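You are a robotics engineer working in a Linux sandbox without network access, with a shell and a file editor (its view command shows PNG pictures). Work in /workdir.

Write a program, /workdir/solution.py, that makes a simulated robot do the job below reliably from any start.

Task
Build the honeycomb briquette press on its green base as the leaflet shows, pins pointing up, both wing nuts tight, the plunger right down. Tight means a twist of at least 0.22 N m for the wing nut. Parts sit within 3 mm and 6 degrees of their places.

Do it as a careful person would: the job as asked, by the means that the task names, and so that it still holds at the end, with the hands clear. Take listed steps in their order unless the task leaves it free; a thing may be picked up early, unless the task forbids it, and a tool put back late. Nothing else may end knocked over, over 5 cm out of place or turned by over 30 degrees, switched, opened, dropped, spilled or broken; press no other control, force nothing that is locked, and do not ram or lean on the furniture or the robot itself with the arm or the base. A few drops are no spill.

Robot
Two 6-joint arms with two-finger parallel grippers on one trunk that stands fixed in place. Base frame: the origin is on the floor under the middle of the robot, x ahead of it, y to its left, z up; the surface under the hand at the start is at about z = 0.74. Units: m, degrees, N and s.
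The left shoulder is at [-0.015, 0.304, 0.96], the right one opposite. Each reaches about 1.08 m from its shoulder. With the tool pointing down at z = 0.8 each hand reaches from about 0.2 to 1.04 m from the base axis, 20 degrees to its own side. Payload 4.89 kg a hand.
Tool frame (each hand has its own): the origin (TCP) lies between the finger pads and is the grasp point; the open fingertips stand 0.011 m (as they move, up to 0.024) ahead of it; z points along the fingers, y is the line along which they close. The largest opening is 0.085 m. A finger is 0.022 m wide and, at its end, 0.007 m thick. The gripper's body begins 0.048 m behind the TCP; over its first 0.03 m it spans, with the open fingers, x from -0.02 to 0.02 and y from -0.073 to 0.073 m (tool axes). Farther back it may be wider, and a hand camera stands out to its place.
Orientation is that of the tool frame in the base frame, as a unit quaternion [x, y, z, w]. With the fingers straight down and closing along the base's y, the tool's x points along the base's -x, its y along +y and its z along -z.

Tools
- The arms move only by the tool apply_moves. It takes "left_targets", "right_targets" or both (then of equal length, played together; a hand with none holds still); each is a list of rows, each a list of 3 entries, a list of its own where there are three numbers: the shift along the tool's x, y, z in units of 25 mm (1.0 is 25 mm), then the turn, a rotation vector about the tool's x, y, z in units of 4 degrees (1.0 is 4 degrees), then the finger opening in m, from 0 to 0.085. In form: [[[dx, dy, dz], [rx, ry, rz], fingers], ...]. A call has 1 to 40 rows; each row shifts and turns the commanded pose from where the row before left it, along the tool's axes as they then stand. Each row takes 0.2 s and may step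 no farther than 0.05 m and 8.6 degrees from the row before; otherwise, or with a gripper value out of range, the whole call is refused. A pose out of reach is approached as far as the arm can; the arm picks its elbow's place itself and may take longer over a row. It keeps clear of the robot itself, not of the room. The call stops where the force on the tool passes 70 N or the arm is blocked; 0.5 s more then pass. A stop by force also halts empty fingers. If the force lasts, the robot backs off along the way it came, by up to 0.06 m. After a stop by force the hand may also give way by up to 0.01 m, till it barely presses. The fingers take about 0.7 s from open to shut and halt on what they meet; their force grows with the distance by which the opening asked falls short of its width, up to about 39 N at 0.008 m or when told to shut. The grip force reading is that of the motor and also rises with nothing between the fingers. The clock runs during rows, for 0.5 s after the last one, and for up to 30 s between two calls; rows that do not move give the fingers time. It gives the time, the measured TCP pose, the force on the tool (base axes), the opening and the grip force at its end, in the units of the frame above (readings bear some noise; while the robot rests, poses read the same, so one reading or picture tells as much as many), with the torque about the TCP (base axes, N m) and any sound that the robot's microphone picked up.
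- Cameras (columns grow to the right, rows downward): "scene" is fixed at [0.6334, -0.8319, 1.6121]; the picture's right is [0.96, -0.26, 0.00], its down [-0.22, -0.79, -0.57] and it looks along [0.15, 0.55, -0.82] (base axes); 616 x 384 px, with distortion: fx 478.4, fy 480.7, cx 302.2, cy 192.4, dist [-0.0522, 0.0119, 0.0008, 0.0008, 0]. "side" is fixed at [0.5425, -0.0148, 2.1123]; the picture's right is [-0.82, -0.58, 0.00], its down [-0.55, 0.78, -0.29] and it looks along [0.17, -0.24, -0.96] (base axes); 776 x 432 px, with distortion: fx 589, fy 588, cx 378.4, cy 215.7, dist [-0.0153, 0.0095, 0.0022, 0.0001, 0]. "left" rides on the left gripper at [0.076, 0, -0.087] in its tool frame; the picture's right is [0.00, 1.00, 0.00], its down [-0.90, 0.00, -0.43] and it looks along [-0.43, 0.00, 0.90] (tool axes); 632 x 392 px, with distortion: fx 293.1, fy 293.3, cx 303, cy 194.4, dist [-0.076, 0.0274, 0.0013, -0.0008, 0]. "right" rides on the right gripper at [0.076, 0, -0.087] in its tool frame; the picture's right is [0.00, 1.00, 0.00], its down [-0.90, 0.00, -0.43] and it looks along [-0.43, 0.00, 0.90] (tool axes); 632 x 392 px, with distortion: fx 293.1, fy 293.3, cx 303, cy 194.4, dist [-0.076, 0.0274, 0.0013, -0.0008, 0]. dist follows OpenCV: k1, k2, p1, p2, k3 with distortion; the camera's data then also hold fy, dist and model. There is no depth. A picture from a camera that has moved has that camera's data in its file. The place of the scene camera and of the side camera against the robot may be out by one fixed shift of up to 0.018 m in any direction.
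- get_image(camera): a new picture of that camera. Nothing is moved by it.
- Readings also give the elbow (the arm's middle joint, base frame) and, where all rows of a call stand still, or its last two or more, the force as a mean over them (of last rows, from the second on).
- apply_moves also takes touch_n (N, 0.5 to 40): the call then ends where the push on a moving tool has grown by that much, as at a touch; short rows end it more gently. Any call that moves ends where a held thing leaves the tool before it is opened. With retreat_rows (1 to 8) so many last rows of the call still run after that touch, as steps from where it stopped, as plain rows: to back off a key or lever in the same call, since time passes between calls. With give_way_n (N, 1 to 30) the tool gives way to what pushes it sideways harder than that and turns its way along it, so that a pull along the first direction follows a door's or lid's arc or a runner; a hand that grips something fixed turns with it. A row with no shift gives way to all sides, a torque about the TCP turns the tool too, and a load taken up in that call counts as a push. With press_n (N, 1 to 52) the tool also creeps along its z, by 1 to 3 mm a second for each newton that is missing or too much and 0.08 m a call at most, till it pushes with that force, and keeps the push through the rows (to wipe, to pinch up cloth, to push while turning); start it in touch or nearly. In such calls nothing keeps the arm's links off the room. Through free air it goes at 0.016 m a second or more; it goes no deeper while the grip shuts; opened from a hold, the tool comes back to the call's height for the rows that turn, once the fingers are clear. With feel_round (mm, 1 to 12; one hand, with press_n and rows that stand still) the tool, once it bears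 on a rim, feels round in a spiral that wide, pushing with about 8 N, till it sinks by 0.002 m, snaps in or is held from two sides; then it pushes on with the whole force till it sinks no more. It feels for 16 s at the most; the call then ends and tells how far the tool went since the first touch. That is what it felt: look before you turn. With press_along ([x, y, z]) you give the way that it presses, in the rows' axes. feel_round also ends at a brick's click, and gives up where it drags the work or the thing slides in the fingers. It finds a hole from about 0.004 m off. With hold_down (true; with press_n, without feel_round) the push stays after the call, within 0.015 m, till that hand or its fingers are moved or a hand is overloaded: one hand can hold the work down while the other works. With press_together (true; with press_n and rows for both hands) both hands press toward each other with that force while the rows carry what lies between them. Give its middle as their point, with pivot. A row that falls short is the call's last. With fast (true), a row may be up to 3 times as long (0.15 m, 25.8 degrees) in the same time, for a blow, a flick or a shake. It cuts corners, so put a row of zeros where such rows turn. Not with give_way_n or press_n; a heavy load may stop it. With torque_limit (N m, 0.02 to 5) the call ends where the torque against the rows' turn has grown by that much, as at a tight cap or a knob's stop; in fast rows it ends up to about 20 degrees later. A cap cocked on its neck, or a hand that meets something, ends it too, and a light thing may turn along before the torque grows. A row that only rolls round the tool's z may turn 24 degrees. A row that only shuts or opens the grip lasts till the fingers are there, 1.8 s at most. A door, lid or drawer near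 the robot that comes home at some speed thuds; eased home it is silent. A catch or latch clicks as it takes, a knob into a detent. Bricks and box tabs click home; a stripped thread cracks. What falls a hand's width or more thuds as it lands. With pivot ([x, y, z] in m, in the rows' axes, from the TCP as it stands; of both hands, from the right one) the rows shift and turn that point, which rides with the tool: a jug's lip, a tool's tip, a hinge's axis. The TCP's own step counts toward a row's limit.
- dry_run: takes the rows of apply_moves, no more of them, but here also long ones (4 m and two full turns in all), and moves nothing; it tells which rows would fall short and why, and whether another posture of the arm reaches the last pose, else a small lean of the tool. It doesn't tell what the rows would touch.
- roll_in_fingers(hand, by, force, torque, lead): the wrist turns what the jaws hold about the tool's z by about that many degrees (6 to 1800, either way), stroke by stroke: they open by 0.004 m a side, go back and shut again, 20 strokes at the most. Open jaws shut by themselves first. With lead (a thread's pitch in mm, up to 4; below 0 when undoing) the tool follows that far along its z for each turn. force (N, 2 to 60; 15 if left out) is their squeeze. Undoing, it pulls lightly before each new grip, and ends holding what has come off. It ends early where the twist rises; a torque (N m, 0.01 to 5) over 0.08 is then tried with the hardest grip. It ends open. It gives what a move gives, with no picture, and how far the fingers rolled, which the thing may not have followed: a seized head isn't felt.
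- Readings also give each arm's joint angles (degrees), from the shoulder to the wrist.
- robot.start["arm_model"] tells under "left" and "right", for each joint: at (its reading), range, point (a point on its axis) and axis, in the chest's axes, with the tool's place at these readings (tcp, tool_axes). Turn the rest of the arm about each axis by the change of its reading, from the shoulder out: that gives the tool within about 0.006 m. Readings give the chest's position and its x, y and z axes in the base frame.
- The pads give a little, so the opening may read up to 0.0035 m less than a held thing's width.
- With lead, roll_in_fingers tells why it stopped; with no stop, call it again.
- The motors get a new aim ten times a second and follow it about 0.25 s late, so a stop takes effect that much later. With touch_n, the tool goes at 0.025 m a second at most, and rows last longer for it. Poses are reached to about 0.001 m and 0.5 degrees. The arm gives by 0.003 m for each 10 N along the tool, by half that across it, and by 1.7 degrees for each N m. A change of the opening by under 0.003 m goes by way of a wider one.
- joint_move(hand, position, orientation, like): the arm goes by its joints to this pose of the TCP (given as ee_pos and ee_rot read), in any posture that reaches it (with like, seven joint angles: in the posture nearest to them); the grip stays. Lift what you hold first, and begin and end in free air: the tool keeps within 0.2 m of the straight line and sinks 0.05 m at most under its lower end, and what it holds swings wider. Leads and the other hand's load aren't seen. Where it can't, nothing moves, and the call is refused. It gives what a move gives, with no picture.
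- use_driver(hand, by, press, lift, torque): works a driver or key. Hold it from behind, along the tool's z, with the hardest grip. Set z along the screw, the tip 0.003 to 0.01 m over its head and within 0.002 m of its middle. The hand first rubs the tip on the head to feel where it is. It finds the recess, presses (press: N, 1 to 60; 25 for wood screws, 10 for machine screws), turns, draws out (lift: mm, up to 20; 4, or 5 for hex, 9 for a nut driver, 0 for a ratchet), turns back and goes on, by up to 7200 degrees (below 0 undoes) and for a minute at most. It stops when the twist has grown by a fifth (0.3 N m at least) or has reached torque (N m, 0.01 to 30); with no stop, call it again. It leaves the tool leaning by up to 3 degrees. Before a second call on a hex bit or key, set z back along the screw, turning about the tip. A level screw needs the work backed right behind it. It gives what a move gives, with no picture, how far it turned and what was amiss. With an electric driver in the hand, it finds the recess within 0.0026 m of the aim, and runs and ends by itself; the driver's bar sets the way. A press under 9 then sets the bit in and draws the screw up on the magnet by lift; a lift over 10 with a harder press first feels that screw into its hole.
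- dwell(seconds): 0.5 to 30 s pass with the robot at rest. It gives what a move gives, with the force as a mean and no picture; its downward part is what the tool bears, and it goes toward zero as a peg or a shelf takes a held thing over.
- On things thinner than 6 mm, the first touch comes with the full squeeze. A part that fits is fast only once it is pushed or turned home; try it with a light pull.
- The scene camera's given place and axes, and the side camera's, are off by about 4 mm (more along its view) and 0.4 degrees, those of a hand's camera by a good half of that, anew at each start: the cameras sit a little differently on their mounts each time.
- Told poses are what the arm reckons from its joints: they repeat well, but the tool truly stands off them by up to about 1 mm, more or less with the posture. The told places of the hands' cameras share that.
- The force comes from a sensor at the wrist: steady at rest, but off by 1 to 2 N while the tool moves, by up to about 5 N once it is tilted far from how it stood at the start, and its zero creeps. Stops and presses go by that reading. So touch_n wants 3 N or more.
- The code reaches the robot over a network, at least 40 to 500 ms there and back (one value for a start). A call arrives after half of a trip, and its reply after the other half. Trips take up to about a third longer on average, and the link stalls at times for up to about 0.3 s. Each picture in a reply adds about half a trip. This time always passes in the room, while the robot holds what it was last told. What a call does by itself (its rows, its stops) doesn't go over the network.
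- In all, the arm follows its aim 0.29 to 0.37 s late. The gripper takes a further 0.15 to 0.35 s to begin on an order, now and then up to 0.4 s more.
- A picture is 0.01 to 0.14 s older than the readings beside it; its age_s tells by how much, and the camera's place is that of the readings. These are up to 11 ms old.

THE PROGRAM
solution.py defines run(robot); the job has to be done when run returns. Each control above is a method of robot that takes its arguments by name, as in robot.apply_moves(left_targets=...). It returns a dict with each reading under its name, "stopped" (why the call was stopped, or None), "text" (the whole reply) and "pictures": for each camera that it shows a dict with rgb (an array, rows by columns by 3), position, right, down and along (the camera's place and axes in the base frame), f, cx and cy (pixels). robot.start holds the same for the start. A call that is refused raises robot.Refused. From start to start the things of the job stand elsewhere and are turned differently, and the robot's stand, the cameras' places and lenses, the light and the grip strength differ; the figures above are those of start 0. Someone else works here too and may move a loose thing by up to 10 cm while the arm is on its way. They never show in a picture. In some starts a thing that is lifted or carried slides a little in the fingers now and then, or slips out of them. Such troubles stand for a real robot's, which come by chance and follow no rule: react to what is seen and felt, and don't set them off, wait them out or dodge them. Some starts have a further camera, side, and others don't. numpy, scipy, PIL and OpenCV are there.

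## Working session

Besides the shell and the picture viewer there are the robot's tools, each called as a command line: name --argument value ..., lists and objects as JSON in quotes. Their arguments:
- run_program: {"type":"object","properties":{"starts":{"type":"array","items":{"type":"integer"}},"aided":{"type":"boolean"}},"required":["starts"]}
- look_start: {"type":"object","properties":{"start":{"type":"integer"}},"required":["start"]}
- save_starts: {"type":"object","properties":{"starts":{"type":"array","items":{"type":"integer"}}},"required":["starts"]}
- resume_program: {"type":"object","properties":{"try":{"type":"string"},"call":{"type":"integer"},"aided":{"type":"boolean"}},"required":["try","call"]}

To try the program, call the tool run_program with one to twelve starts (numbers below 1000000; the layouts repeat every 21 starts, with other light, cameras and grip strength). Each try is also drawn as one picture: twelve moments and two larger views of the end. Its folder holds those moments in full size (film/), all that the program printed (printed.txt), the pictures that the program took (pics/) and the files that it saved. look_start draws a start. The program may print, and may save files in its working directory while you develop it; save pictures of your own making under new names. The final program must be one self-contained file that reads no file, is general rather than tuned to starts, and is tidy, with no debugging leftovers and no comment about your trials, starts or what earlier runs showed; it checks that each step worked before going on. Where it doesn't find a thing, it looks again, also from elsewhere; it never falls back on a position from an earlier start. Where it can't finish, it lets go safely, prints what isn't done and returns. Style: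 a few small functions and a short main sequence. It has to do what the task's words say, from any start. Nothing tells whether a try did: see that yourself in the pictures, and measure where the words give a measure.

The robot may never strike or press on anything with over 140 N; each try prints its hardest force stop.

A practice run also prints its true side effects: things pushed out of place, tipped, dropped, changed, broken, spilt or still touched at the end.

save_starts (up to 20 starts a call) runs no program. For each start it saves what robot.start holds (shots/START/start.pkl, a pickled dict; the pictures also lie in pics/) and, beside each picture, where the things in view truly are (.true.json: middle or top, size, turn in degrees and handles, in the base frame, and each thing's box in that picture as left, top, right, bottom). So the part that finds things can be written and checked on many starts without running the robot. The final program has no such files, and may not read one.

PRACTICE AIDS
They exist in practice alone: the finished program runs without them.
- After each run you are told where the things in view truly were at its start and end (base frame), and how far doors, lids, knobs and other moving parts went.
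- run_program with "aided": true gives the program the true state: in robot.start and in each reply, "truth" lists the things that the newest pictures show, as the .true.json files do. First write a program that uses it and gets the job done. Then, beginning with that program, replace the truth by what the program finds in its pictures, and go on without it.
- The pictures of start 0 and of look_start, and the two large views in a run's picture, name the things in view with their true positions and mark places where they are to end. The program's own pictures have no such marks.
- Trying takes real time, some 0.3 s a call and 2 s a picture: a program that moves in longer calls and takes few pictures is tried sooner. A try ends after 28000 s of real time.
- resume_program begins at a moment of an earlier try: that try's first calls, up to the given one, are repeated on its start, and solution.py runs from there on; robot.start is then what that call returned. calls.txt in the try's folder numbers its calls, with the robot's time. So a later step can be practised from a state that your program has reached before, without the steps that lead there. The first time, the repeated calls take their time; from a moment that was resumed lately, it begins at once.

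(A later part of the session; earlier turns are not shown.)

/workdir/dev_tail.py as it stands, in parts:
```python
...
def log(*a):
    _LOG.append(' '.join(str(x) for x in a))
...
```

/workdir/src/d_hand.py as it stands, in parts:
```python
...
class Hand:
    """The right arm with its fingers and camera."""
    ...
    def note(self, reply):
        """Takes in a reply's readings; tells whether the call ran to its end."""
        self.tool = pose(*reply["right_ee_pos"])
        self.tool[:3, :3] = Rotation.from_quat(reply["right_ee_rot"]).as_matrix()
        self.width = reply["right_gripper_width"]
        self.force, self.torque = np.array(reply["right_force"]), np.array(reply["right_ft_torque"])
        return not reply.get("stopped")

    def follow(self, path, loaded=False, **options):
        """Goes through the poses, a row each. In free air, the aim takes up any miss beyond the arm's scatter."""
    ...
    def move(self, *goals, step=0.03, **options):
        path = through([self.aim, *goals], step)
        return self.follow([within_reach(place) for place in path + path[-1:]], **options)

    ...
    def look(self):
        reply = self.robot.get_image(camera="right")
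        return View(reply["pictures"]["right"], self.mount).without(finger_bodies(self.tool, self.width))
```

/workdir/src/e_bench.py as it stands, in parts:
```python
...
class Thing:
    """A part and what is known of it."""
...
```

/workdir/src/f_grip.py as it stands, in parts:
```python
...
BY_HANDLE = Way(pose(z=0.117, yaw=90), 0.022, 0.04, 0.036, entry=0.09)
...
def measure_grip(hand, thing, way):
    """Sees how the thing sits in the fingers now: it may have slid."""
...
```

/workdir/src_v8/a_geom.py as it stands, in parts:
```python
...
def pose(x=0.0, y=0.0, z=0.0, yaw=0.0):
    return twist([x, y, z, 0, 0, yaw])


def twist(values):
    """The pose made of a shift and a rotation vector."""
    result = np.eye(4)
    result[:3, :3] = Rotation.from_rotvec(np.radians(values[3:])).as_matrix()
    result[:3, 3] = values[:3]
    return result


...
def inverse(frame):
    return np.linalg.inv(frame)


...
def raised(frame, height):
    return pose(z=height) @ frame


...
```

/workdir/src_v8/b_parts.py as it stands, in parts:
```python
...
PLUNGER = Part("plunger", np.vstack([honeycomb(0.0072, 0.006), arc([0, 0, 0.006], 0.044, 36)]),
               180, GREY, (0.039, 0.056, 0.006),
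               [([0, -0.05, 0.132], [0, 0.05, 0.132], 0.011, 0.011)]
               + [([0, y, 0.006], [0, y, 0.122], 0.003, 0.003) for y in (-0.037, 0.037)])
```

```bash
cd /workdir && awk '/take collar/{p=1} p' runs/026_start38/log.txt | sed -E 's/ +/ /g' | cut -c1-220 | tail -50; awk '/take collar/{p=1} p' runs/026_start36/log.txt | sed -E 's/ +/ /g' | cut -c1-220 | tail -50
```

```text
 #442 apply 17 t1221.1 [0.8132, -0.3736, 0.9248] F [1.1, -0.7, 0.9] T [0.1, 0.13, 0.0] w 0.0848 0.0 q6 -141.6 
 #443 picture
 #444 apply 9 t1224.2 [0.7849, -0.3453, 1.0124] F [1.2, -1.4, 0.5] T [0.19, 0.17, 0.0] w 0.0848 0.0 q6 -139.6 
 #445 picture
 #446 apply 17 t1229.0 [0.8416, -0.3448, 1.0125] F [0.6, -1.2, 0.8] T [0.16, 0.06, 0.01] w 0.0848 0.1 q6 -49.3 
 #447 picture
spot plunger [0.57 0.28 0.21 0.01] 0.54 [ 0.7556 -0.5873 0.7407 0.2827 0.0931 4.9494] tilt 0 -> [ 0.7556 -0.5877 0.7402 0. 0. 4.9333]
take plunger [ 0.7556 -0.5877 0.7402 -0. -0. -175.0667] margin 0.0150 lean 0 way [ 0. 0. 0.117 0. 0. 90. ]
 #448 apply 22 t1255.8 [0.756, -0.5885, 0.9242] F [1.2, -1.7, 0.8] T [0.22, 0.16, 0.01] w 0.0405 0.0 q6 60.6 
 #449 apply 2 t1257.2 [0.7558, -0.5872, 0.9192] F [1.5, -1.6, 0.6] T [0.22, 0.2, 0.01] w 0.0405 0.0 q6 60.6 
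 #450 apply 2 t1258.5 [0.7557, -0.5873, 0.9152] F [1.2, -1.9, 0.9] T [0.26, 0.17, 0.01] w 0.0405 0.0 q6 60.6 
 #451 apply 2 t1259.9 [0.7557, -0.5874, 0.9112] F [0.8, -1.6, 0.6] T [0.21, 0.13, 0.0] w 0.0405 0.1 q6 60.6 
 #452 picture
relook plunger [0.6448] [-0.6 -0.5 0.0 | 0.0 0.0 0.1]
 #453 apply 9 {'touch_n': 8} t1263.2 [0.7562, -0.5866, 0.8805] F [0.7, -1.6, 1.3] T [0.22, 0.1, 0.01] w 0.0405 0.1 q6 60.7 
 #454 apply 2 t1265.1 [0.756, -0.5866, 0.8806] F [-0.3, -0.8, 1.3] T [0.11, 0.08, -0.01] w 0.0216 44.5 q6 60.7 
easiest plunger [ 0.8132 -0.3737 0.7682 -0. -0. -135.0099] margin 0.0150
 #455 apply 5 t1267.1 [0.7568, -0.5869, 0.8955] F [0.4, -0.9, -3.0] T [0.14, 0.05, -0.01] w 0.0216 44.7 q6 60.7 
route plunger foot 0.877 12
 #456 apply 18 t1271.7 [0.813, -0.3734, 1.0149] F [1.1, -1.7, -2.7] T [0.23, 0.15, -0.02] w 0.0216 46.0 q6 38.3 
 #457 picture
in hand plunger [0.66 0.56 0.43 0.33] [0.6 0.3 0.2 | 0.2 -0.2 0.2] w 0.0216 grip [-0.00062, 0.00053, 0.14042, 127.08816, -127.31529, 0.18762]
 #458 apply 3 {'touch_n': 6} t1273.7 [0.8126, -0.3743, 1.0109] F [0.9, -1.1, -2.9] T [0.17, 0.13, -0.01] w 0.0216 44.9 q6 38.3 
 #459 apply 4 {'touch_n': 6} t1275.5 [0.813, -0.3744, 1.0075] F [0.9, -1.2, -2.6] T [0.17, 0.14, -0.01] w 0.0216 45.1 q6 38.3 
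 #460 apply 4 {'touch_n': 6} t1277.2 [0.8134, -0.3745, 1.0022] F [0.6, -1.4, -3.1] T [0.19, 0.07, 0.01] w 0.0216 44.5 q6 38.3 
 #461 apply 36 {'touch_n': 6} t1280.1 [0.8127, -0.3742, 0.9815] F [1.2, -1.2, -1.8] T [0.14, 0.14, -0.01] w 0.0216 45.2 q6 38.3 stopped in row 10 (right hand): TOUCH
lowered [0.2 0.4 72.7 | 0.2 0.0 -0.2] [ 1.2 -1.2 -1.8] [ 0.14 0.14 -0.01]
 #462 apply 3 {'press_n': 8, 'feel_round': 3, 'press_along': [np.float64(-0.0007656432102640169), np.float64(-0.0018471392331173672), np.float64(0.999998000931566)]} t1287.8 [0.8101, -0.3755, 0.9757] F [0.8, -1.5, -0.5] 
felt [3.4 -0.3 66.9 | 0.3 -0.2 1.4] [ 0.8 -1.5 -0.5]
 #463 apply 2 t1289.2 [0.811, -0.3772, 0.9787] F [0.8, -1.2, -2.9] T [0.15, 0.11, -0.01] w 0.0216 45.0 q6 37.9 
 #464 apply 36 {'touch_n': 6} t1290.8 [0.8111, -0.377, 0.9767] F [0.9, -1.2, -2.1] T [0.14, 0.13, -0.01] w 0.0216 44.8 q6 37.9 stopped in row 4 (right hand): TOUCH
lowered [3.1 0.9 67.9 | 0.0 0.1 -0.2] [ 0.9 -1.2 -2.1] [ 0.14 0.13 -0.01]
 #465 apply 3 {'press_n': 8, 'feel_round': 3, 'press_along': [np.float64(-0.003378412146291244), np.float64(-0.002928623546932942), np.float64(0.9999900046977924)]} t1302.8 [0.8085, -0.377, 0.9084] F [1.3, -1.7, -1.8] T 
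felt [4.5 -4.2 -0.4 | -1.3 0.3 0.5] [ 1.3 -1.7 -1.8]
 #466 apply 2 t1304.1 [0.8069, -0.3743, 0.9111] F [1.1, -2.1, -3.7] T [0.09, 0.1, -0.02] w 0.0216 44.9 q6 38.0 
 #467 apply 12 {'touch_n': 6} t1306.4 [0.8071, -0.3745, 0.9089] F [1.7, -1.9, -1.0] T [0.19, 0.21, -0.01] w 0.0216 44.6 q6 37.9 stopped in row 7 (right hand): TOUCH
lowered [3.8 -4.2 0.1 | -0.1 0.3 -0.1] [ 1.7 -1.9 -1. ] [ 0.19 0.21 -0.01]
 #468 apply 2 t1308.1 [0.8072, -0.3745, 0.9089] F [0.7, -1.4, 0.3] T [0.19, 0.08, -0.01] w 0.0356 0.1 q6 37.9 
 #469 apply 7 t1310.4 [0.8071, -0.3744, 0.9586] F [1.5, -1.3, 0.4] T [0.17, 0.2, -0.01] w 0.0356 0.1 q6 37.9 
 #470 picture
placed plunger [0.5099] [-0.1 -0.0 -0.5 | -0.0 0.4 -0.1]
 #471 apply 28 t1318.0 [0.7989, -0.3593, 0.9487] F [0.8, -1.3, 0.6] T [0.19, 0.1, 0.01] w 0.0 36.0 q6 -140.6 
 #472 apply 20 {'touch_n': 5} t1323.0 [0.7989, -0.3594, 0.9348] F [1.2, -1.0, 1.2] T [0.13, 0.14, 0.01] w 0.0 35.9 q6 -140.6 stopped in row 20 (right hand): TOUCH
press plunger -0.1 [ 1.2 -1. 1.2]
 #473 apply 3 t1324.6 [0.7993, -0.3593, 0.9648] F [1.1, -1.3, 0.5] T [0.17, 0.14, -0.02] w 0.0 36.5 q6 -140.6 
 #474 apply 28 t1331.1 [0.8276, -0.3876, 0.9483] F [1.1, -0.3, 0.8] T [0.03, 0.16, 0.0] w 0.0 36.1 q6 37.4 
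 #475 apply 19 {'touch_n': 5} t1335.6 [0.8272, -0.3877, 0.9346] F [1.0, -1.1, 1.5] T [0.14, 0.14, 0.0] w 0.0 35.6 q6 37.4 stopped in row 18 (right hand): TOUCH
press plunger -0.3 [ 1. -1.1 1.5]
 #476 apply 3 t1337.2 [0.8275, -0.3877, 0.9649] F [1.1, -1.7, 0.4] T [0.25, 0.14, -0.03] w 0.0 36.5 q6 37.4 
 #477 apply 5 t1339.1 [0.8273, -0.3877, 1.0649] F [1.0, -1.3, 0.7] T [0.2, 0.13, 0.0] w 0.0 36.4 q6 37.4 
 #380 apply 9 {'touch_n': 8} t950.7 [0.94, -0.4252, 0.7783] F [-0.7, 1.0, 0.3] T [-0.13, -0.08, -0.09] w 0.0205 0.1 q6 -147.6 
 #381 apply 2 t952.6 [0.9399, -0.4252, 0.7785] F [-1.0, 1.6, 1.2] T [-0.23, -0.14, -0.11] w 0.0053 33.7 q6 -147.6 
easiest collar [ 0.8139 -0.3735 0.827 0. 0. 15.025 ] margin 0.0090
 #382 apply 5 t954.6 [0.9398, -0.4252, 0.7933] F [-1.2, 1.2, -1.0] T [-0.15, -0.14, -0.13] w 0.0053 34.0 q6 -147.6 
route collar foot 0.855 17
 #383 apply 22 t960.0 [0.7977, -0.3123, 0.8939] F [-1.2, -0.8, 0.7] T [0.23, -0.18, 0.08] w 0.0053 33.3 q6 -9.1 
 #384 picture
in hand collar [0.74 0.47 0.18 0.03] [-0.4 -0.5 0.6 | -0.7 -0.6 -0.1] w 0.0053 grip [-0.00045, -0.03679, 0.06433, 0.25528, 174.40373, -43.49555]
 #385 apply 3 {'touch_n': 6} t961.8 [0.7974, -0.3123, 0.8904] F [-1.6, -0.3, 0.5] T [0.15, -0.22, 0.12] w 0.0053 33.1 q6 -8.6 
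 #386 apply 3 {'touch_n': 6} t963.3 [0.7978, -0.3123, 0.8866] F [-1.7, -0.6, 0.9] T [0.21, -0.23, 0.14] w 0.0053 33.4 q6 -8.6 
 #387 apply 4 {'touch_n': 6} t965.0 [0.7966, -0.3126, 0.8824] F [-1.3, -0.7, 0.8] T [0.22, -0.17, 0.09] w 0.0053 33.1 q6 -8.6 
 #388 apply 25 {'touch_n': 6} t969.7 [0.7969, -0.3124, 0.8663] F [-1.6, -0.8, 2.7] T [0.19, -0.23, 0.13] w 0.0053 34.0 q6 -8.6 stopped in row 20 (right hand): TOUCH
lowered [0.1 -0.1 -0.3 | -0.2 -0.2 0.0] [-1.6 -0.8 2.7] [ 0.19 -0.23 0.13]
 #389 apply 2 t971.2 [0.7969, -0.3124, 0.8662] F [-1.7, -0.5, 1.6] T [0.17, -0.23, 0.12] w 0.0121 0.1 q6 -8.6 
 #390 apply 7 t973.5 [0.7912, -0.2896, 0.9098] F [-1.3, -0.9, 1.0] T [0.19, -0.19, 0.09] w 0.0121 0.2 q6 -6.5 
 #391 picture
placed collar [0.8231] [0.1 -1.5 -1.8 | 0.0 0.0 0.0]
take plunger [ 0.7512 -0.5442 0.739 0. 0. -89.4274] margin 0.0150 lean 0 way [ 0. 0. 0.117 0. 0. 90. ]
 #392 apply 17 t978.1 [0.7502, -0.5444, 0.922] F [-0.7, 0.1, 0.0] T [-0.03, -0.1, 0.0] w 0.04 0.1 q6 -21.9 
 #393 apply 2 t979.4 [0.7513, -0.544, 0.9181] F [-0.7, -0.1, 0.1] T [0.02, -0.13, 0.01] w 0.04 0.1 q6 -21.8 
 #394 apply 2 t980.7 [0.7512, -0.5441, 0.914] F [-0.4, -0.3, -0.2] T [0.03, -0.08, 0.0] w 0.04 0.0 q6 -21.8 
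 #395 apply 2 t981.9 [0.7513, -0.5441, 0.91] F [-0.3, 0.3, 0.3] T [-0.02, -0.08, 0.01] w 0.04 0.2 q6 -21.8 
 #396 picture
relook plunger [0.6145] [-0.5 0.4 0.0 | 0.0 0.0 -0.2]
 #397 apply 9 {'touch_n': 8} t984.9 [0.7519, -0.5438, 0.8805] F [-0.5, 0.0, -0.2] T [0.0, -0.09, 0.0] w 0.04 0.1 q6 -21.3 
 #398 apply 2 t986.8 [0.7518, -0.5439, 0.8804] F [-1.0, -0.9, -0.1] T [0.02, -0.1, 0.02] w 0.0217 35.1 q6 -21.3 
easiest plunger [ 0.8139 -0.3735 0.767 -0. -0. -134.975 ] margin 0.0150
 #399 apply 5 t988.7 [0.7521, -0.5432, 0.895] F [-0.8, -0.1, -4.1] T [0.01, -0.15, -0.01] w 0.0217 35.8 q6 -21.2 
route plunger foot 0.876 10
 #400 apply 16 t992.9 [0.8146, -0.3735, 1.0144] F [-0.6, -0.4, -4.1] T [0.06, -0.11, 0.02] w 0.0217 35.8 q6 38.6 
 #401 picture
in hand plunger [0.62 0.51 0.38 0.22] [0.4 0.1 0.0 | 0.1 -0.0 0.1] w 0.0217 grip [-0.00034, 0.00013, 0.14142, -126.84876, 127.47867, -0.25344]
 #402 apply 4 {'touch_n': 6} t994.9 [0.8149, -0.3736, 1.0107] F [-0.6, -0.4, -3.9] T [0.06, -0.11, 0.01] w 0.0217 35.8 q6 38.6 
 #403 apply 4 {'touch_n': 6} t996.6 [0.8141, -0.3749, 1.0066] F [-0.5, -0.2, -3.9] T [0.04, -0.09, 0.01] w 0.0217 35.5 q6 38.5 
 #404 apply 4 {'touch_n': 6} t998.3 [0.8141, -0.3741, 1.0025] F [-0.7, -0.3, -3.4] T [0.05, -0.13, 0.0] w 0.0217 35.7 q6 38.5 
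 #405 apply 36 {'touch_n': 6} t1006.1 [0.8141, -0.3741, 0.9083] F [-0.6, -0.1, -1.7] T [0.03, -0.19, -0.02] w 0.0217 36.4 q6 38.5 stopped in row 36 (right hand): TOUCH
lowered [0.4 0.3 -0.1 | 0.2 -0.1 -0.1] [-0.6 -0.1 -1.7] [ 0.03 -0.19 -0.02]
 #406 apply 2 t1007.8 [0.8141, -0.3741, 0.9083] F [-0.2, 0.0, -0.4] T [0.01, -0.04, -0.01] w 0.036 0.1 q6 38.5 
 #407 apply 6 t1009.9 [0.8143, -0.3739, 0.9582] F [-0.6, -0.3, -0.6] T [0.05, -0.09, -0.01] w 0.036 0.1 q6 38.5 
 #408 picture
placed plunger [0.4899] [-0.0 -0.0 -0.0 | -0.0 0.1 -0.3]
 #409 apply 28 t1016.7 [0.7996, -0.359, 0.9466] F [-0.6, -0.2, -0.6] T [0.04, -0.1, 0.0] w 0.0 28.9 q6 -140.3 
 #410 apply 19 {'touch_n': 5} t1020.9 [0.7999, -0.359, 0.9337] F [-0.4, 0.1, 0.8] T [-0.01, -0.08, -0.01] w 0.0 28.9 q6 -140.8 stopped in row 17 (right hand): TOUCH
press plunger 0.0 [-0.4 0.1 0.8]
 #411 apply 3 t1022.4 [0.7996, -0.359, 0.9638] F [-0.5, 0.3, -0.7] T [-0.03, -0.09, -0.01] w 0.0 28.8 q6 -140.9 
 #412 apply 28 t1028.9 [0.828, -0.3876, 0.9471] F [-0.8, 0.1, -0.2] T [0.0, -0.13, 0.01] w 0.0 28.7 q6 37.2 
 #413 apply 19 {'touch_n': 5} t1033.3 [0.8281, -0.3875, 0.9335] F [-0.5, -0.1, 0.5] T [0.01, -0.12, 0.0] w 0.0 28.9 q6 37.2 stopped in row 19 (right hand): TOUCH
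press plunger -0.2 [-0.5 -0.1 0.5]
 #414 apply 3 t1034.8 [0.8286, -0.3878, 0.9634] F [-0.3, -0.4, -0.8] T [0.06, -0.08, -0.03] w 0.0 29.1 q6 37.2 
 #415 apply 5 t1036.6 [0.8274, -0.3879, 1.0638] F [-0.5, 0.0, -1.0] T [0.02, -0.08, -0.01] w 0.0 28.9 q6 37.2 
```

```bash
cd /workdir && for d in runs/02[0-6]_start*; do echo "== $d"; awk '/take collar/{p=1} p' $d/log.txt | awk '/take plunger/{p=1} p' | grep -E "^(lowered|felt|TROUBLE|in hand|placed)" | sed -E 's/ +/ /g' | sed -E 's/ w 0.*//' | cut -c1-64 | head -24; done 2>/dev/null | head -230
```

```text
== runs/020_start20
in hand plunger [0.68 0.59 0.46 0.31] [0.2 0.2 0.3 | 0.2 -0.0 0.
lowered [-0.3 0.7 72.4 | 0.2 0.0 0.0] [ 0.3 -0.4 -1.3] [0.07 0.0
felt [3.0 -0.1 69.2 | 0.3 -0.5 1.3] [1.2 0.3 5.5]
lowered [2.8 0.5 69.6 | 0.3 -0.0 0.8] [ 0.7 -0.1 -0.8] [0.13 0.0
felt [1.2 2.4 -0.6 | 0.8 0.2 -1.5] [ 0.2 0. -0.7]
lowered [0.9 3.0 -0.4 | 0.1 0.1 -0.2] [ 0.2 -0.5 -1.2] [-0.01 0.
placed plunger [0.5329] [-0.1 -0.4 -0.6 | -0.3 0.4 -0.2]
== runs/020_start21
in hand plunger [0.68 0.55 0.42 0.32] [0.3 0.3 0.1 | -0.0 -0.0 -
lowered [-0.2 -0.3 0.2 | -0.1 0.1 -0.2] [ 0.2 0.2 -2.5] [-0.04 -
placed plunger [0.5005] [-0.0 0.2 -0.1 | 0.2 0.0 -0.1]
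== runs/020_start22
in hand plunger [0.66 0.55 0.39 0.27] [0.6 -0.4 0.3 | -0.0 -0.1 
lowered [0.6 0.7 -0.4 | 0.1 0.1 0.1] [ 1.4 0.4 -2.7] [-0.04 0.19
placed plunger [0.5028] [-0.1 0.2 -0.3 | 0.2 0.4 0.0]
== runs/020_start23
in hand plunger [0.72 0.59 0.53 0.4 ] [-0.3 0.0 1.5 | 0.2 -0.1 0
lowered [-0.1 0.3 70.8 | -0.1 0.2 0.1] [ 0.9 0.5 -1.5] [ 0.02 0.
felt [1.0 -0.0 69.2 | 0.3 0.2 1.3] [-1.8 0.3 5.6]
lowered [1.2 0.1 69.2 | 0.2 -0.3 1.3] [ 1. 0.4 -1.9] [-0.03 0.1 
felt [2.8 -0.3 67.3 | 0.0 -0.2 3.2] [-1.4 2.7 7. ]
lowered [2.3 -1.0 67.5 | -0.4 0.4 1.7] [ 0.4 1.8 -0.7] [ 0.03 -0
felt [3.6 0.1 65.3 | 0.1 0.3 -0.4] [0.5 0.8 2.3]
in hand plunger [0.31 0.14 0.11 0.13] [0.2 0.4 -0.8 | 0.2 0.5 -0
lowered [2.0 -0.2 69.5 | -0.1 -0.5 0.0] [-1.2 -0.1 -2.2] [-0.1 0
felt [2.2 2.8 66.0 | 0.9 0.8 0.6] [3. 1. 3.7]
lowered [2.2 2.3 65.7 | -0.0 0.2 0.2] [ 0.3 0.7 -2.2] [-0.09 -0.
felt [1.6 -0.2 63.4 | -0.1 0.1 -0.7] [ 2. -1.3 3.8]
lowered [0.6 -0.5 63.5 | -0.1 0.1 0.8] [ 1.3 0.1 -1.7] [-0.04 0.
felt [1.7 0.8 61.5 | -0.1 0.1 2.0] [ 3.7 -1.1 2.3]
in hand plunger [0.53 0.31 0.21 0.17] [0.4 0.2 -0.7 | -0.5 -0.4 
lowered [0.3 0.7 64.7 | 0.2 0.0 -0.1] [ 0.9 -0.6 -2.2] [ 0.06 0.
felt [-0.3 0.4 61.0 | -0.2 -0.9 3.3] [-3.5 -0.6 6.4]
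lowered [-1.1 0.7 60.4 | -0.0 0.0 -1.0] [ 0.2 0.7 -1. ] [-0.09 0
felt [-0.4 -0.2 -10.6 | -0.3 0.1 -1.6] [ 0.6 0.8 -2.3]
lowered [0.0 -0.1 -8.0 | 0.1 -0.2 0.2] [ 1.3 0.1 -3.4] [ 0. 0.21
placed plunger [0.5194] [-0.0 0.3 -0.2 | 0.3 0.0 -0.8]
== runs/020_start24
in hand plunger [0.65 0.55 0.36 0.26] [0.4 0.2 0.1 | 0.0 -0.2 -0
lowered [0.6 -0.3 -0.2 | -0.1 0.0 0.2] [-0.4 0.5 -1.3] [-0.1 -0.
placed plunger [0.5043] [-0.1 -0.6 -0.4 | -0.6 0.3 0.0]
== runs/020_start25
in hand plunger [0.56 0.49 0.29 0.14] [-0.4 -0.1 -0.3 | 0.2 0.1 
lowered [-0.5 0.7 0.3 | -0.0 -0.1 0.2] [ 0. -0.1 -1.8] [-0.01 -0
placed plunger [0.497] [0.1 1.0 -0.0 | 0.9 -0.3 0.1]
== runs/020_start26
in hand plunger [0.66 0.56 0.42 0.25] [0.2 0.0 0.5 | -0.0 -0.2 0
lowered [-0.6 -0.4 0.2 | -0.1 -0.1 -0.0] [-0.4 -0.2 -1.5] [ 0.05
placed plunger [0.5133] [0.0 -0.1 -0.3 | -0.1 -0.2 -0.1]
== runs/020_start27
in hand plunger [0.63 0.54 0.39 0.22] [0.1 0.3 0.2 | 0.5 -0.2 0.
lowered [-0.5 -0.3 72.7 | 0.0 0.1 0.2] [-0.5 0.7 -1.6] [-0.12 -0
felt [1.1 -3.5 68.6 | -0.9 -0.0 1.2] [-0.6 2.6 4.1]
lowered [0.9 -2.6 68.9 | 0.2 -0.0 0.6] [-1. 0.7 -1.3] [-0.01 -0.
felt [0.2 -2.0 67.6 | -0.2 0.0 3.3] [0.3 1.7 4.3]
lowered [-0.1 -0.4 67.8 | 0.6 -0.0 1.3] [-0.2 1.1 -1. ] [-0.14 -
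felt [-0.0 -0.8 66.5 | 0.3 0.4 4.3] [1. 1. 4.7]
in hand plunger [0.66 0.45 0.27 0.2 ] [0.5 0.2 -1.3 | -0.7 0.2 0
lowered [0.4 -0.1 -1.0 | -0.1 -0.0 0.1] [-0.6 0.3 -1.1] [-0.09 -
placed plunger [0.499] [-0.0 -0.0 -0.1 | -0.0 0.0 -0.1]
== runs/021_start22
== runs/021_start23
== runs/021_start24
== runs/021_start25
TROUBLE plunger dropped on purpose
== runs/021_start26
TROUBLE plunger dropped on purpose
== runs/021_start27
== runs/022_start28
in hand plunger [0.64 0.51 0.37 0.21] [0.6 -0.4 -0.1 | 0.0 -0.2 
lowered [0.9 -0.2 0.3 | 0.2 -0.0 0.3] [ 0.6 0.3 -2.7] [-0.09 0.0
placed plunger [0.4832] [-0.1 0.3 -0.5 | 0.4 0.3 0.3]
== runs/022_start29
== runs/022_start30
== runs/022_start31
== runs/023_start30
== runs/024_start28
in hand plunger [0.64 0.53 0.44 0.21] [0.1 -0.1 0.5 | 0.1 -0.3 0
lowered [0.6 -0.7 0.1 | -0.0 -0.1 -0.0] [ 0.3 0.1 -2.2] [-0.11 -
placed plunger [0.4815] [-0.0 0.4 -0.5 | 0.5 0.2 0.1]
== runs/024_start29
== runs/024_start30
== runs/024_start31
in hand plunger [0.63 0.52 0.3 0.24] [0.1 -0.4 -0.1 | 0.1 -0.3 0
lowered [1.4 -0.6 0.1 | -0.1 -0.4 -0.0] [-0.9 0.1 -1.5] [-0.03 -
placed plunger [0.4573] [-0.0 -0.0 0.1 | -0.0 0.3 -0.1]
== runs/025_start29
== runs/025_start30
in hand plunger [0.64 0.57 0.41 0.24] [0.1 0.7 0.1 | 0.3 -0.1 -0
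lowered [-0.2 0.1 73.0 | -0.0 0.2 0.1] [ 0.6 -0.8 -0.3] [0.11 0.
felt [2.4 -2.1 0.2 | -0.5 -0.4 1.2] [ 1.3 -1.5 -1.1]
lowered [2.2 -1.8 0.9 | 0.3 0.0 0.2] [ 1.1 -0.9 -0.1] [ 0.11 0.2
placed plunger [0.5056] [-0.0 0.3 -0.2 | 0.4 0.2 0.0]
== runs/025_start31
in hand plunger [0.63 0.47 0.29 0.22] [0.6 0.0 0.0 | 0.1 -0.4 0.
lowered [-0.6 0.9 73.1 | 0.4 0.2 0.1] [-0.1 1. -1.8] [-0.18 -0.0
felt [7.7 -2.5 0.5 | -0.7 -1.3 0.9] [ 0.2 0.6 -2.5]
lowered [7.6 -2.4 1.4 | -0.0 -0.1 -0.1] [-0.3 0.6 -1.5] [-0.14 -
placed plunger [0.5148] [-0.1 0.5 -0.2 | 0.6 0.4 -0.4]
== runs/026_start32
in hand plunger [0.7 0.6 0.47 0.3 ] [-0.2 -0.0 0.4 | 0.1 -0.1 0.
lowered [0.8 0.7 69.2 | 0.2 -0.2 0.3] [ 0.7 -0.8 -2.3] [ 0.05 -0
felt [1.4 1.3 67.2 | 0.2 0.1 0.4] [-1.2 -2.8 4.8]
lowered [1.3 1.2 67.2 | -0.3 -0.0 1.4] [-0.2 -0.4 -2. ] [-0.04 -
felt [1.5 1.8 65.1 | -0.4 0.1 0.5] [-2.4 -1.8 3.7]
lowered [1.4 2.1 65.3 | 0.0 0.1 0.5] [-0.3 -1.3 -2.1] [0.07 0. 0
felt [2.9 2.3 62.7 | 0.1 0.3 1.1] [-1.2 -1.1 4.5]
in hand plunger [0.58 0.26 0.21 0.22] [-0.0 -0.0 -0.7 | -1.5 0.2
lowered [-0.1 1.2 67.1 | 0.2 -0.1 -0.1] [ 0. -0.8 -2.3] [-0.08 -
felt [1.4 -1.5 -6.8 | -1.0 0.1 -1.2] [-0.2 -0.8 -2. ]
lowered [1.3 -0.3 -7.1 | 0.1 0.1 -0.1] [ 0.2 -0.5 -1. ] [ 0.1 0.
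placed plunger [0.5089] [0.0 -0.2 -0.3 | -0.3 -0.1 -0.9]
== runs/026_start33
in hand plunger [0.66 0.54 0.39 0.23] [0.2 0.2 0.2 | 0.1 -0.0 -0
lowered [0.2 -1.1 72.1 | -0.1 0.2 -0.0] [ 0.6 -1. -0.9] [0.22 0.
felt [0.1 0.5 68.8 | 1.0 -0.2 0.3] [ 0.8 -1.6 4.8]
lowered [1.3 0.6 -0.7 | 0.1 -0.4 0.6] [ 0.9 -0.8 -2.5] [0.1 0.1 
placed plunger [0.5189] [0.1 -0.6 -0.3 | -0.6 -0.4 0.7]
== runs/026_start34
in hand plunger [0.65 0.54 0.39 0.24] [0.2 -0.1 0.2 | -0.0 -0.3 
lowered [0.2 -0.5 0.0 | -0.1 -0.1 -0.1] [-0.7 -0.3 -2.2] [-0.03 
placed plunger [0.4817] [0.0 0.1 -0.2 | 0.1 -0.1 0.0]
== runs/026_start35
== runs/026_start36
in hand plunger [0.62 0.51 0.38 0.22] [0.4 0.1 0.0 | 0.1 -0.0 0.
lowered [0.4 0.3 -0.1 | 0.2 -0.1 -0.1] [-0.6 -0.1 -1.7] [ 0.03 -
placed plunger [0.4899] [-0.0 -0.0 -0.0 | -0.0 0.1 -0.3]
== runs/026_start37
in hand plunger [0.74 0.61 0.46 0.29] [0.1 -0.2 0.4 | 0.2 -0.1 0
lowered [-0.1 1.0 69.5 | 0.3 0.1 0.2] [ 0.2 -0.7 -3.5] [ 0.05 -0
felt [-0.7 2.0 66.8 | 0.5 0.2 -0.7] [2.3 0.8 2.8]
lowered [-0.4 1.0 66.8 | -0.3 -0.1 0.3] [-0.2 0.8 -2.7] [ 0.05 -
felt [-0.4 3.7 64.1 | -0.0 -0.1 2.3] [ 1.7 -0.7 2.2]
lowered [-0.8 4.6 64.2 | 0.3 0.1 1.0] [ 0.8 0.3 -3.2] [ 0.03 -0.
felt [0.7 2.8 -5.4 | -0.3 -0.6 -1.7] [-0.9 0.1 -3.6]
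in hand plunger [0.6 0.31 0.26 0.13] [0.7 -0.2 -1.2 | -0.2 0.2 -
lowered [-0.6 1.1 67.1 | 0.3 0.3 -0.3] [-1.3 -0.5 -2.9] [ 0.08 -
felt [0.4 -0.3 62.1 | 0.1 0.1 1.2] [ 0.1 -0.7 -1.5]
lowered [0.5 -0.2 62.0 | 0.0 0.1 0.3] [-0.9 0. -2.5] [ 0.04 -0.0
felt [0.3 1.6 59.2 | -0.1 0.3 1.2] [-0.7 -1.9 2.2]
lowered [0.3 2.2 59.1 | -0.1 0.0 -0.5] [-0.1 -0.5 -2. ] [ 0.05 -
felt [1.0 3.2 56.7 | 0.1 0.2 -0.9] [-2. -1. 2.4]
in hand plunger [0.33 0.21 0.17 0.11] [0.3 -0.9 -0.3 | -0.6 -0.0
lowered [-0.2 1.5 59.6 | 0.3 0.1 -0.2] [-0.3 -0.7 -2.7] [ 0. -0.
felt [0.8 -0.1 54.9 | -0.1 0.3 -0.2] [-0.5 -1.2 3.7]
lowered [1.3 0.3 55.1 | 0.3 0.1 0.4] [-0.3 -0.4 -2.9] [ 0.05 -0.
felt [0.9 -0.9 53.3 | 0.4 0.0 1.1] [-1.7 -2.5 4.9]
lowered [0.8 -1.4 53.8 | -0.0 -0.1 0.8] [-0.8 -0.8 -2.5] [ 0.01 
felt [1.3 -2.1 47.9 | 0.3 0.1 1.8] [-0.8 -0.3 -3.3]
TROUBLE plunger it does not go in
in hand plunger [ 0.06 -0.08 -0.11 -0.14] [0.1 -1.0 -0.2 | -0.0 
lowered [1.3 0.0 -7.6 | -0.1 -0.0 0.0] [-1.2 -0.9 -4.8] [ 0.15 -
== runs/026_start38
in hand plunger [0.67 0.54 0.4 0.24] [0.7 0.6 0.2 | 0.0 -0.3 0.2
lowered [-0.3 -0.1 72.9 | 0.1 0.1 0.1] [ 0.8 -1.2 -2. ] [ 0.1 0.
felt [0.7 -5.6 69.4 | -0.3 0.2 3.6] [ 2.6 -1.6 3. ]
lowered [1.2 -5.3 69.5 | 0.1 0.1 0.2] [ 1.3 -1.7 -1.7] [0. 0. 0.
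felt [0.3 -6.5 68.9 | -0.7 0.2 1.4] [ 0.3 -1.1 4.7]
lowered [-0.4 -4.4 68.9 | 0.3 0.3 -0.5] [ 1.2 -1.8 -1.6] [ 0.13 
felt [-1.3 -4.0 68.1 | 0.1 -0.2 4.0] [ 0.1 -3.8 5.4]
in hand plunger [0.64 0.49 0.26 0.2 ] [0.1 -0.2 -1.1 | 0.3 -0.9 
lowered [-0.3 0.8 72.0 | 0.1 0.1 0.2] [ 0.4 -0.8 -2.3] [ 0.15 0.
felt [-1.7 -4.6 69.4 | -0.5 -1.1 2.8] [-2.9 -4.7 6.4]
lowered [-1.6 -5.1 68.7 | 0.0 -0.3 0.2] [-0.3 -2.6 -0.4] [0.12 0
felt [-3.4 -5.6 67.6 | -0.0 0.7 -0.2] [-0.2 -1.5 4.1]
lowered [-3.1 -5.7 68.1 | -0.0 -0.2 0.9] [ 0.9 -1.7 -1. ] [0.18 
felt [-2.4 -5.3 66.7 | 0.1 0.2 1.9] [ 1. -1.8 3.5]
in hand plunger [0.2 0.06 0.05 0.06] [-0.0 0.1 -0.0 | 0.3 0.4 0.
lowered [-0.5 -3.4 68.5 | -0.7 0.1 0.0] [-1.5 0.5 -2.7] [ 0.4 0.
felt [4.5 0.9 66.5 | 2.6 -0.2 2.7] [ 4.7 -2.1 5.9]
lowered [6.1 -2.8 65.8 | -0.6 -0.3 0.3] [ 1.1 -0.4 -1.1] [ 0.08 
felt [5.4 -2.3 64.8 | -0.5 -0.6 0.3] [ 2. -0.8 7.3]
lowered [4.5 -2.4 65.2 | -0.3 0.0 0.8] [ 0.5 -1.3 -0.6] [ 0.2 0.
felt [4.8 -3.7 64.8 | 0.3 -0.1 3.9] [ 3.3 -2. 4.3]
TROUBLE plunger it does not go in
in hand plunger [0.64 0.39 0.3 0. ] [0.3 0.1 -1.0 | -0.9 -1.6 -0
lowered [1.0 -0.6 -4.4 | 0.2 -0.3 -0.1] [ 0.5 -0.9 -1.6] [ 0.13 
== runs/026_start39
in hand plunger [0.64 0.54 0.37 0.2 ] [0.4 -0.6 0.2 | 0.0 -0.2 0
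lowered [0.1 -0.5 -0.2 | 0.1 -0.0 -0.2] [ 0.8 0.7 -2.2] [-0.13 0
placed plunger [0.5289] [0.0 0.1 -0.5 | 0.1 -0.1 -0.2]
```

```bash
cd /workdir && cat show.py crop.py | head -80; ls runs/026_start37 | head -20; ls runs/026_start37/film
```

```text
import sys,pickle,cv2,numpy as np
from off import tile
d=sys.argv[1]; ims=[]
for n in sys.argv[2:]:
    im=pickle.load(open(f'/workdir/runs/{d}/p%03d.pkl'%int(n),'rb'))['pic']['rgb'][:,:,::-1]
    im=(255*(im/255.)**0.75).astype(np.uint8).copy(); cv2.putText(im,n,(4,16),0,0.6,(0,255,255),1); ims.append(im)
tile(ims,'/workdir/v/a.png',min(3,len(ims)),632,392)
exec(open('q6.py').read().split("if __name__")[0])
from off import tile
def crops(run,nums,pt,h=70,size=230):
    ims=[]
    for n in nums:
        d=pickle.load(open(f'runs/{run}/p%03d.pkl'%n,'rb')); v=View(d['pic'],d['mount']); u=v.project(np.array([pt]))[0].round().astype(int)
        im=np.pad(d['pic']['rgb'][:,:,::-1],((400,400),(400,400),(0,0)))[u[1]+400-h:u[1]+400+h,u[0]+400-h:u[0]+400+h]
        if im.shape[:2]!=(2*h,2*h): im=np.zeros((2*h,2*h,3),np.uint8)
        ims.append(cv2.resize((255*(im/255.)**0.7).astype(np.uint8),(size,size),interpolation=cv2.INTER_CUBIC))
    return ims
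calls.txt
film
film.png
log.txt
p003.pkl
p005.pkl
p007.pkl
p009.pkl
p011.pkl
p013.pkl
p015.pkl
p017.pkl
p024.pkl
p029.pkl
p036.pkl
p041.pkl
p046.pkl
p053.pkl
p061.pkl
p063.pkl
00_0s.png
01_93s.png
02_149s.png
03_237s.png
04_340s.png
05_523s.png
06_724s.png
07_1060s.png
08_1258s.png
09_1550s.png
10_1842s.png
11_2207s.png
```

```bash
cd /workdir && awk '/take collar/{p=1} p' runs/026_start37/log.txt | sed -E 's/ +/ /g' | cut -c1-200 | sed -n 1,62p; grep -n "^base" runs/026_start37/log.txt; tail -5 runs/026_start37/calls.txt; cat mk.sh; cat x8.py | head -60
```

```text
take collar [ 1.0495 -0.2812 0.7401 0. 0. 135.2007] margin 0.0075 lean 28 way [ 0. 0.0515 0.018 -28. 0. 0. ]
 #350 apply 28 t845.0 [0.9956, -0.3352, 0.8174] F [0.2, 0.2, -0.2] T [-0.06, 0.03, 0.03] w 0.02 0.1 q6 -140.7 
 #351 apply 2 t846.2 [0.9955, -0.3351, 0.8135] F [-0.2, 0.1, 0.5] T [-0.06, 0.01, 0.03] w 0.02 0.0 q6 -140.7 
 #352 apply 2 t847.4 [0.9947, -0.3355, 0.8096] F [-0.4, 0.4, 0.7] T [-0.13, 0.0, -0.01] w 0.02 0.1 q6 -140.7 
 #353 apply 2 t848.6 [0.9948, -0.3353, 0.8054] F [0.4, 1.1, 0.3] T [-0.2, 0.08, 0.0] w 0.02 0.0 q6 -140.7 
 #354 picture
relook collar [0.7571] [2.1 0.3 0.0 | 0.0 0.0 0.0]
 #355 apply 9 {'touch_n': 8} t851.4 [1.004, -0.3248, 0.7795] F [0.0, -0.5, -0.3] T [0.03, -0.01, 0.04] w 0.02 0.0 q6 -139.9 
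 #356 apply 2 t853.2 [1.0041, -0.3249, 0.7799] F [0.4, 0.3, 0.8] T [-0.06, 0.0, -0.01] w 0.0056 19.4 q6 -139.9 
easiest collar [ 0.8486 -0.3391 0.8281 0. 0. 14.8837] margin 0.0092
 #357 apply 5 t855.1 [1.0038, -0.3248, 0.7945] F [-0.4, 0.2, -0.5] T [-0.09, 0.0, 0.0] w 0.0056 19.4 q6 -139.9 
route collar foot 0.856 17
 #358 apply 22 t860.4 [0.8318, -0.2788, 0.897] F [1.2, -0.3, -1.3] T [0.02, 0.11, -0.1] w 0.0056 19.5 q6 -7.1 
 #359 picture
in hand collar [0.74 0.47 0.17 0.11] [-0.8 -0.8 0.7 | -1.2 -0.1 -0.2] w 0.0056 grip [-0.00046, -0.03674, 0.06453, -0.28519, 174.66457, -43.4165]
 #360 apply 4 {'touch_n': 6} t862.2 [0.8303, -0.278, 0.8921] F [1.1, -0.5, 0.0] T [0.14, 0.11, -0.09] w 0.0056 19.4 q6 -6.7 
 #361 apply 4 {'touch_n': 6} t863.8 [0.8309, -0.278, 0.8884] F [0.5, -1.1, -0.7] T [0.17, 0.02, -0.03] w 0.0056 18.9 q6 -6.7 
 #362 apply 4 {'touch_n': 6} t865.4 [0.8311, -0.279, 0.8844] F [0.2, -0.7, -0.9] T [0.08, -0.02, -0.04] w 0.0056 19.3 q6 -6.3 
 #363 apply 26 {'touch_n': 6} t870.2 [0.8312, -0.2784, 0.8677] F [1.2, -0.2, 1.1] T [0.09, 0.11, -0.07] w 0.0056 19.0 q6 -6.2 stopped in row 21 (right hand): TOUCH
lowered [0.2 -0.5 -0.6 | 0.2 -0.2 -0.2] [ 1.2 -0.2 1.1] [ 0.09 0.11 -0.07]
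 #364 apply 2 t871.9 [0.8312, -0.2784, 0.8677] F [0.7, -0.8, -0.2] T [0.08, 0.05, -0.05] w 0.0118 0.1 q6 -6.2 
 #365 apply 6 t873.8 [0.825, -0.2551, 0.9106] F [0.1, -0.7, -1.5] T [-0.02, -0.06, -0.01] w 0.0118 0.0 q6 -4.2 
 #366 picture
placed collar [0.8754] [0.3 -1.8 -1.9 | 0.2 0.0 0.0]
take plunger [ 0.8006 -0.5732 0.7401 0. 0. 161.1014] margin 0.0150 lean 0 way [ 0. 0. 0.117 0. 0. 90. ]
 #367 apply 24 t879.8 [0.8002, -0.5731, 0.9235] F [-0.6, -0.3, -0.7] T [0.05, -0.09, 0.0] w 0.04 0.1 q6 87.0 
 #368 apply 2 t881.0 [0.8002, -0.573, 0.9196] F [-0.3, -0.5, -0.6] T [0.07, -0.05, -0.01] w 0.04 0.0 q6 87.0 
 #369 apply 2 t882.2 [0.8004, -0.5732, 0.9146] F [0.0, 0.1, -1.1] T [-0.01, -0.01, -0.01] w 0.04 0.1 q6 87.0 
 #370 apply 2 t883.4 [0.8003, -0.5732, 0.9105] F [-0.3, -0.4, -0.8] T [0.05, -0.04, 0.0] w 0.04 0.0 q6 87.0 
 #371 picture
relook plunger [0.6938] [-0.9 -0.4 0.0 | 0.0 0.0 -0.3]
 #372 apply 9 {'touch_n': 8} t886.3 [0.8014, -0.5727, 0.8808] F [-0.1, 0.1, -0.2] T [-0.02, -0.03, -0.01] w 0.04 0.1 q6 87.1 
 #373 apply 2 t887.9 [0.8013, -0.5726, 0.8809] F [-1.6, 0.0, -0.4] T [0.06, -0.14, -0.01] w 0.0215 20.7 q6 87.6 
easiest plunger [ 0.8486 -0.3391 0.7681 -0. -0. -135.1163] margin 0.0150
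 #374 apply 5 t889.6 [0.802, -0.5727, 0.8961] F [-0.6, 0.5, -4.6] T [-0.06, -0.11, 0.0] w 0.0215 21.0 q6 87.6 
route plunger foot 0.877 12
 #375 apply 18 t894.1 [0.8487, -0.3388, 1.0147] F [0.1, 0.1, -4.4] T [-0.02, -0.01, 0.0] w 0.0215 20.4 q6 41.5 
 #376 picture
in hand plunger [0.74 0.61 0.46 0.29] [0.1 -0.2 0.4 | 0.2 -0.1 0.1] w 0.0215 grip [-0.00071, 0.00051, 0.14082, -126.99041, 127.43467, -0.20737]
 #377 apply 3 {'touch_n': 6} t895.8 [0.8486, -0.3388, 1.0111] F [-0.5, 0.1, -4.6] T [-0.01, -0.08, -0.01] w 0.0215 21.3 q6 41.5 
 #378 apply 4 {'touch_n': 6} t897.4 [0.849, -0.3389, 1.0073] F [-0.3, -0.8, -4.5] T [0.11, -0.05, -0.01] w 0.0215 20.5 q6 41.0 
 #379 apply 4 {'touch_n': 6} t899.0 [0.848, -0.3393, 1.0039] F [-0.7, -0.3, -4.0] T [0.05, -0.11, -0.01] w 0.0215 20.5 q6 41.0 
 #380 apply 36 {'touch_n': 6} t902.0 [0.8485, -0.3394, 0.9788] F [0.2, -0.7, -3.5] T [0.05, -0.2, 0.01] w 0.0215 20.5 q6 41.0 stopped in row 12 (right hand): TOUCH
lowered [-0.1 1.0 69.5 | 0.3 0.1 0.2] [ 0.2 -0.7 -3.5] [ 0.05 -0.2 0.01]
 #381 apply 3 {'press_n': 8, 'feel_round': 3, 'press_along': [np.float64(0.0003158515497716076), np.float64(-0.00445990384519276), np.float64(0.9999900046977924)]} t919.4 [0.8491, -0.3395, 0.9761] F [
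felt [-0.7 2.0 66.8 | 0.5 0.2 -0.7] [2.3 0.8 2.8]
 #382 apply 2 t920.5 [0.8497, -0.3402, 0.9763] F [0.4, 1.8, -0.7] T [0.1, -0.09, -0.04] w 0.0215 20.3 q6 40.8 
 #383 apply 36 {'touch_n': 6} t922.0 [0.85, -0.3397, 0.9761] F [-0.2, 0.8, -2.7] T [0.05, -0.12, -0.01] w 0.0215 20.4 q6 40.9 stopped in row 4 (right hand): TOUCH
lowered [-0.4 1.0 66.8 | -0.3 -0.1 0.3] [-0.2 0.8 -2.7] [ 0.05 -0.12 -0.01]
 #384 apply 3 {'press_n': 8, 'feel_round': 3, 'press_along': [np.float64(-0.008922498299523865), np.float64(-0.000640179250190053), np.float64(0.999959988796863)]} t939.4 [0.8515, -0.3412, 0.9734] F [
felt [-0.4 3.7 64.1 | -0.0 -0.1 2.3] [ 1.7 -0.7 2.2]
 #385 apply 2 t940.6 [0.851, -0.3416, 0.9737] F [2.2, 0.4, -1.0] T [-0.07, -0.2, 0.08] w 0.0215 20.9 q6 40.1 
 #386 apply 36 {'touch_n': 6} t942.0 [0.8515, -0.3415, 0.9735] F [0.8, 0.3, -3.2] T [0.03, -0.16, 0.03] w 0.0215 20.4 q6 40.1 stopped in row 4 (right hand): TOUCH
lowered [-0.8 4.6 64.2 | 0.3 0.1 1.0] [ 0.8 0.3 -3.2] [ 0.03 -0.16 0.03]
 #387 apply 3 {'press_n': 8, 'feel_round': 3, 'press_along': [np.float64(0.0003483982191645051), np.float64(-0.004461099036198374), np.float64(0.9999899885569205)]} t962.8 [0.8515, -0.341, 0.9039] F [
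felt [0.7 2.8 -5.4 | -0.3 -0.6 -1.7] [-0.9 0.1 -3.6]
 #388 apply 2 t964.0 [0.8508, -0.3418, 0.9066] F [-1.0, 0.0, -3.9] T [-0.01, -0.14, -0.01] w 0.0215 20.6 q6 41.3 
route plunger foot 0.877 6
 #389 apply 11 t967.0 [0.8479, -0.3391, 1.015] F [-0.1, 0.1, -4.6] T [-0.02, -0.01, -0.02] w 0.0215 20.2 q6 41.4 
 #390 picture
in hand plunger [0.6 0.31 0.26 0.13] [0.7 -0.2 -1.2 | -0.2 0.2 -0.4] w 0.0215 grip [-0.00077, -0.00021, 0.14126, -126.96705, 127.18446, -0.07586]
 #391 apply 4 {'touch_n': 6} t968.9 [0.8483, -0.3391, 1.0105] F [-0.9, -0.3, -4.0] T [0.04, -0.13, -0.01] w 0.0215 20.6 q6 41.6 
20:base [ 0.8486 -0.3391  0.7621  0.      0.     44.8837] [-0.0001  0.0015 -0.0049 -0.2569  0.0967  0.1185] [0.8378]
703 2192.8 s apply_moves
704 2199.2 s apply_moves
705 2204.0 s apply_moves
706 2205.4 s apply_moves
707 2207.2 s apply_moves
#!/bin/bash
# mk.sh [extra files] : development build
cd /workdir; cat src/*.py "$@" dev_tail.py > solution.py; python3 -m py_compile solution.py

def run(robot):
    h = Hand(robot)
    def dry():
        st = untwist(inverse(h.tool) @ raised(h.tool, 0.03))
        print(robot.dry_run(right_targets=[[list(st[:3] / 0.025), [0, 0, 0], 0.02]] * 6)['text'][:500])
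    dry()
    r = robot.apply_moves(left_targets=[[[0.4, 0.4, -1], [0, 0, 0], 0.085]] * 8)
    print(r['left_ee_pos'], r['left_elbow'], r['stopped'], r['left_force'])
    dry()
```

```bash
cd /workdir && cat > x9.py <<'EOF'

def run(robot):
    h = Hand(robot)
    h.opening = 0
    h.mount = twist([-0.0001, 0.0015, -0.0049, -0.2569, 0.0967, 0.1185])
    base = twist([0.8486, -0.3391, 0.7621, 0, 0, 44.8837])
    seat = twist([0.8486, -0.3391, 0.7681, 0, 0, -135.1163])
    grip = twist([-0.00071, 0.00051, 0.14082, -126.99041, 127.43467, -0.20737]) @ twist([0, 0, 0, 0, 0, 0])
    t = Thing(PLUNGER, seat, grip=grip)
    measure_grip(h, t, BY_HANDLE)
    goal = seat @ inverse(t.grip)
    for z in (0.09, 0.085, 0.08):
        h.move(raised(goal, z), step=0.002, touch_n=5)
    h.look()
    for y in (-2, -1, 0, 1, 2):
        for x in (-2, -1, 0, 1, 2):
            at = pose(x / 1000, y / 1000) @ goal
            h.move(raised(at, 0.083))
            h.move(raised(at, 0.079))
            r = robot.dwell(seconds=0.5); h.note(r); f0, t0 = h.force, h.torque
            free = h.move(raised(at, 0.06), step=0.001, touch_n=4)
            off = (h.tool @ t.grip - seat)[:3, 3] * 1e3
            if free:
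                log('GRID', x, y, off.round(1), 'in')
            else:
                h.follow([h.aim] * 4, loaded=True, press_n=5)
                f, tq = h.force - f0, h.torque - t0
                z = -0.14
                log('GRID', x, y, off.round(1), ((h.tool @ t.grip - seat)[:3, 3] * 1e3).round(1), 'F', f.round(1), 'T', tq.round(2), 'at', np.round([(z * f[0] - tq[1]) / f[2] * 1e3, (tq[0] + z * f[1]) / f[2] * 1e3]))
            h.move(raised(h.aim, 0.079 - (h.aim - goal)[2, 3]), step=0.004)
    h.look()
EOF
./mk.sh x9.py
```

```text
(no output)
```

resume_program --try "026_start37" --call 376

```text
start 37: the program ran to its end; ended at 1141 s after 156 calls; force stops 0; side effects: hm plunger is still touched; picture: runs/027_start37/film.png
truly, at the start (base frame, m): lifting plate middle [0.911, -0.118, 0.757], turned -41.0 degrees; core pin middle [0.806, -0.158, 0.789], turned -138.0 degrees; core pin middle [0.782, -0.179, 0.789], turned -138.0 degrees; core pin middle [0.758, -0.201, 0.789], turned -138.0 degrees; core pin middle [0.735, -0.222, 0.789], turned -138.0 degrees; core pin middle [0.711, -0.243, 0.789], turned -138.0 degrees; core pin middle [0.687, -0.265, 0.789], turned -138.0 degrees; core pin middle [0.663, -0.286, 0.789], turned -138.0 degrees; red press barrel middle [0.647, -0.44, 0.775], turned -32.0 degrees; yellow filling collar middle [1.049, -0.28, 0.757], turned -150.0 degrees; black plunger middle [0.801, -0.573, 0.811], turned -19.0 degrees; wing nut middle [0.93, -0.356, 0.752], turned -98.0 degrees; wing nut middle [0.952, -0.401, 0.752], turned -145.0 degrees; red geared roller middle [0.445, -0.488, 0.769], turned -45.0 degrees; white geared roller middle [0.507, -0.535, 0.769], turned 135.0 degrees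; roller cradle middle [0.476, -0.511, 0.746], turned -135.0 degrees
truly, at the end (base frame, m): lifting plate middle [0.849, -0.34, 0.765], turned -135.0 degrees; core pin middle [0.821, -0.332, 0.791], turned 43.0 degrees; core pin middle [0.869, -0.319, 0.791], turned 104.0 degrees; core pin middle [0.875, -0.346, 0.791], turned 165.0 degrees; core pin middle [0.855, -0.366, 0.791], turned 105.0 degrees; core pin middle [0.829, -0.359, 0.791], turned -14.0 degrees; core pin middle [0.848, -0.339, 0.791], turned -14.0 degrees; core pin middle [0.841, -0.312, 0.791], turned 75.0 degrees; red press barrel middle [0.849, -0.339, 0.803], turned 45.0 degrees; yellow filling collar middle [0.849, -0.338, 0.845], turned 90.0 degrees; black plunger middle [0.85, -0.338, 0.916], turned 45.0 degrees; wing nut middle [0.786, -0.401, 0.785], turned -164.0 degrees; wing nut middle [0.911, -0.277, 0.785], turned -159.0 degrees; pin block middle [0.735, -0.222, 0.752], turned -138.0 degrees; plate rest middle [0.911, -0.119, 0.747], turned -131.0 degrees; press leaflet middle [1.051, -0.603, 0.873], turned -136.0 degrees
```

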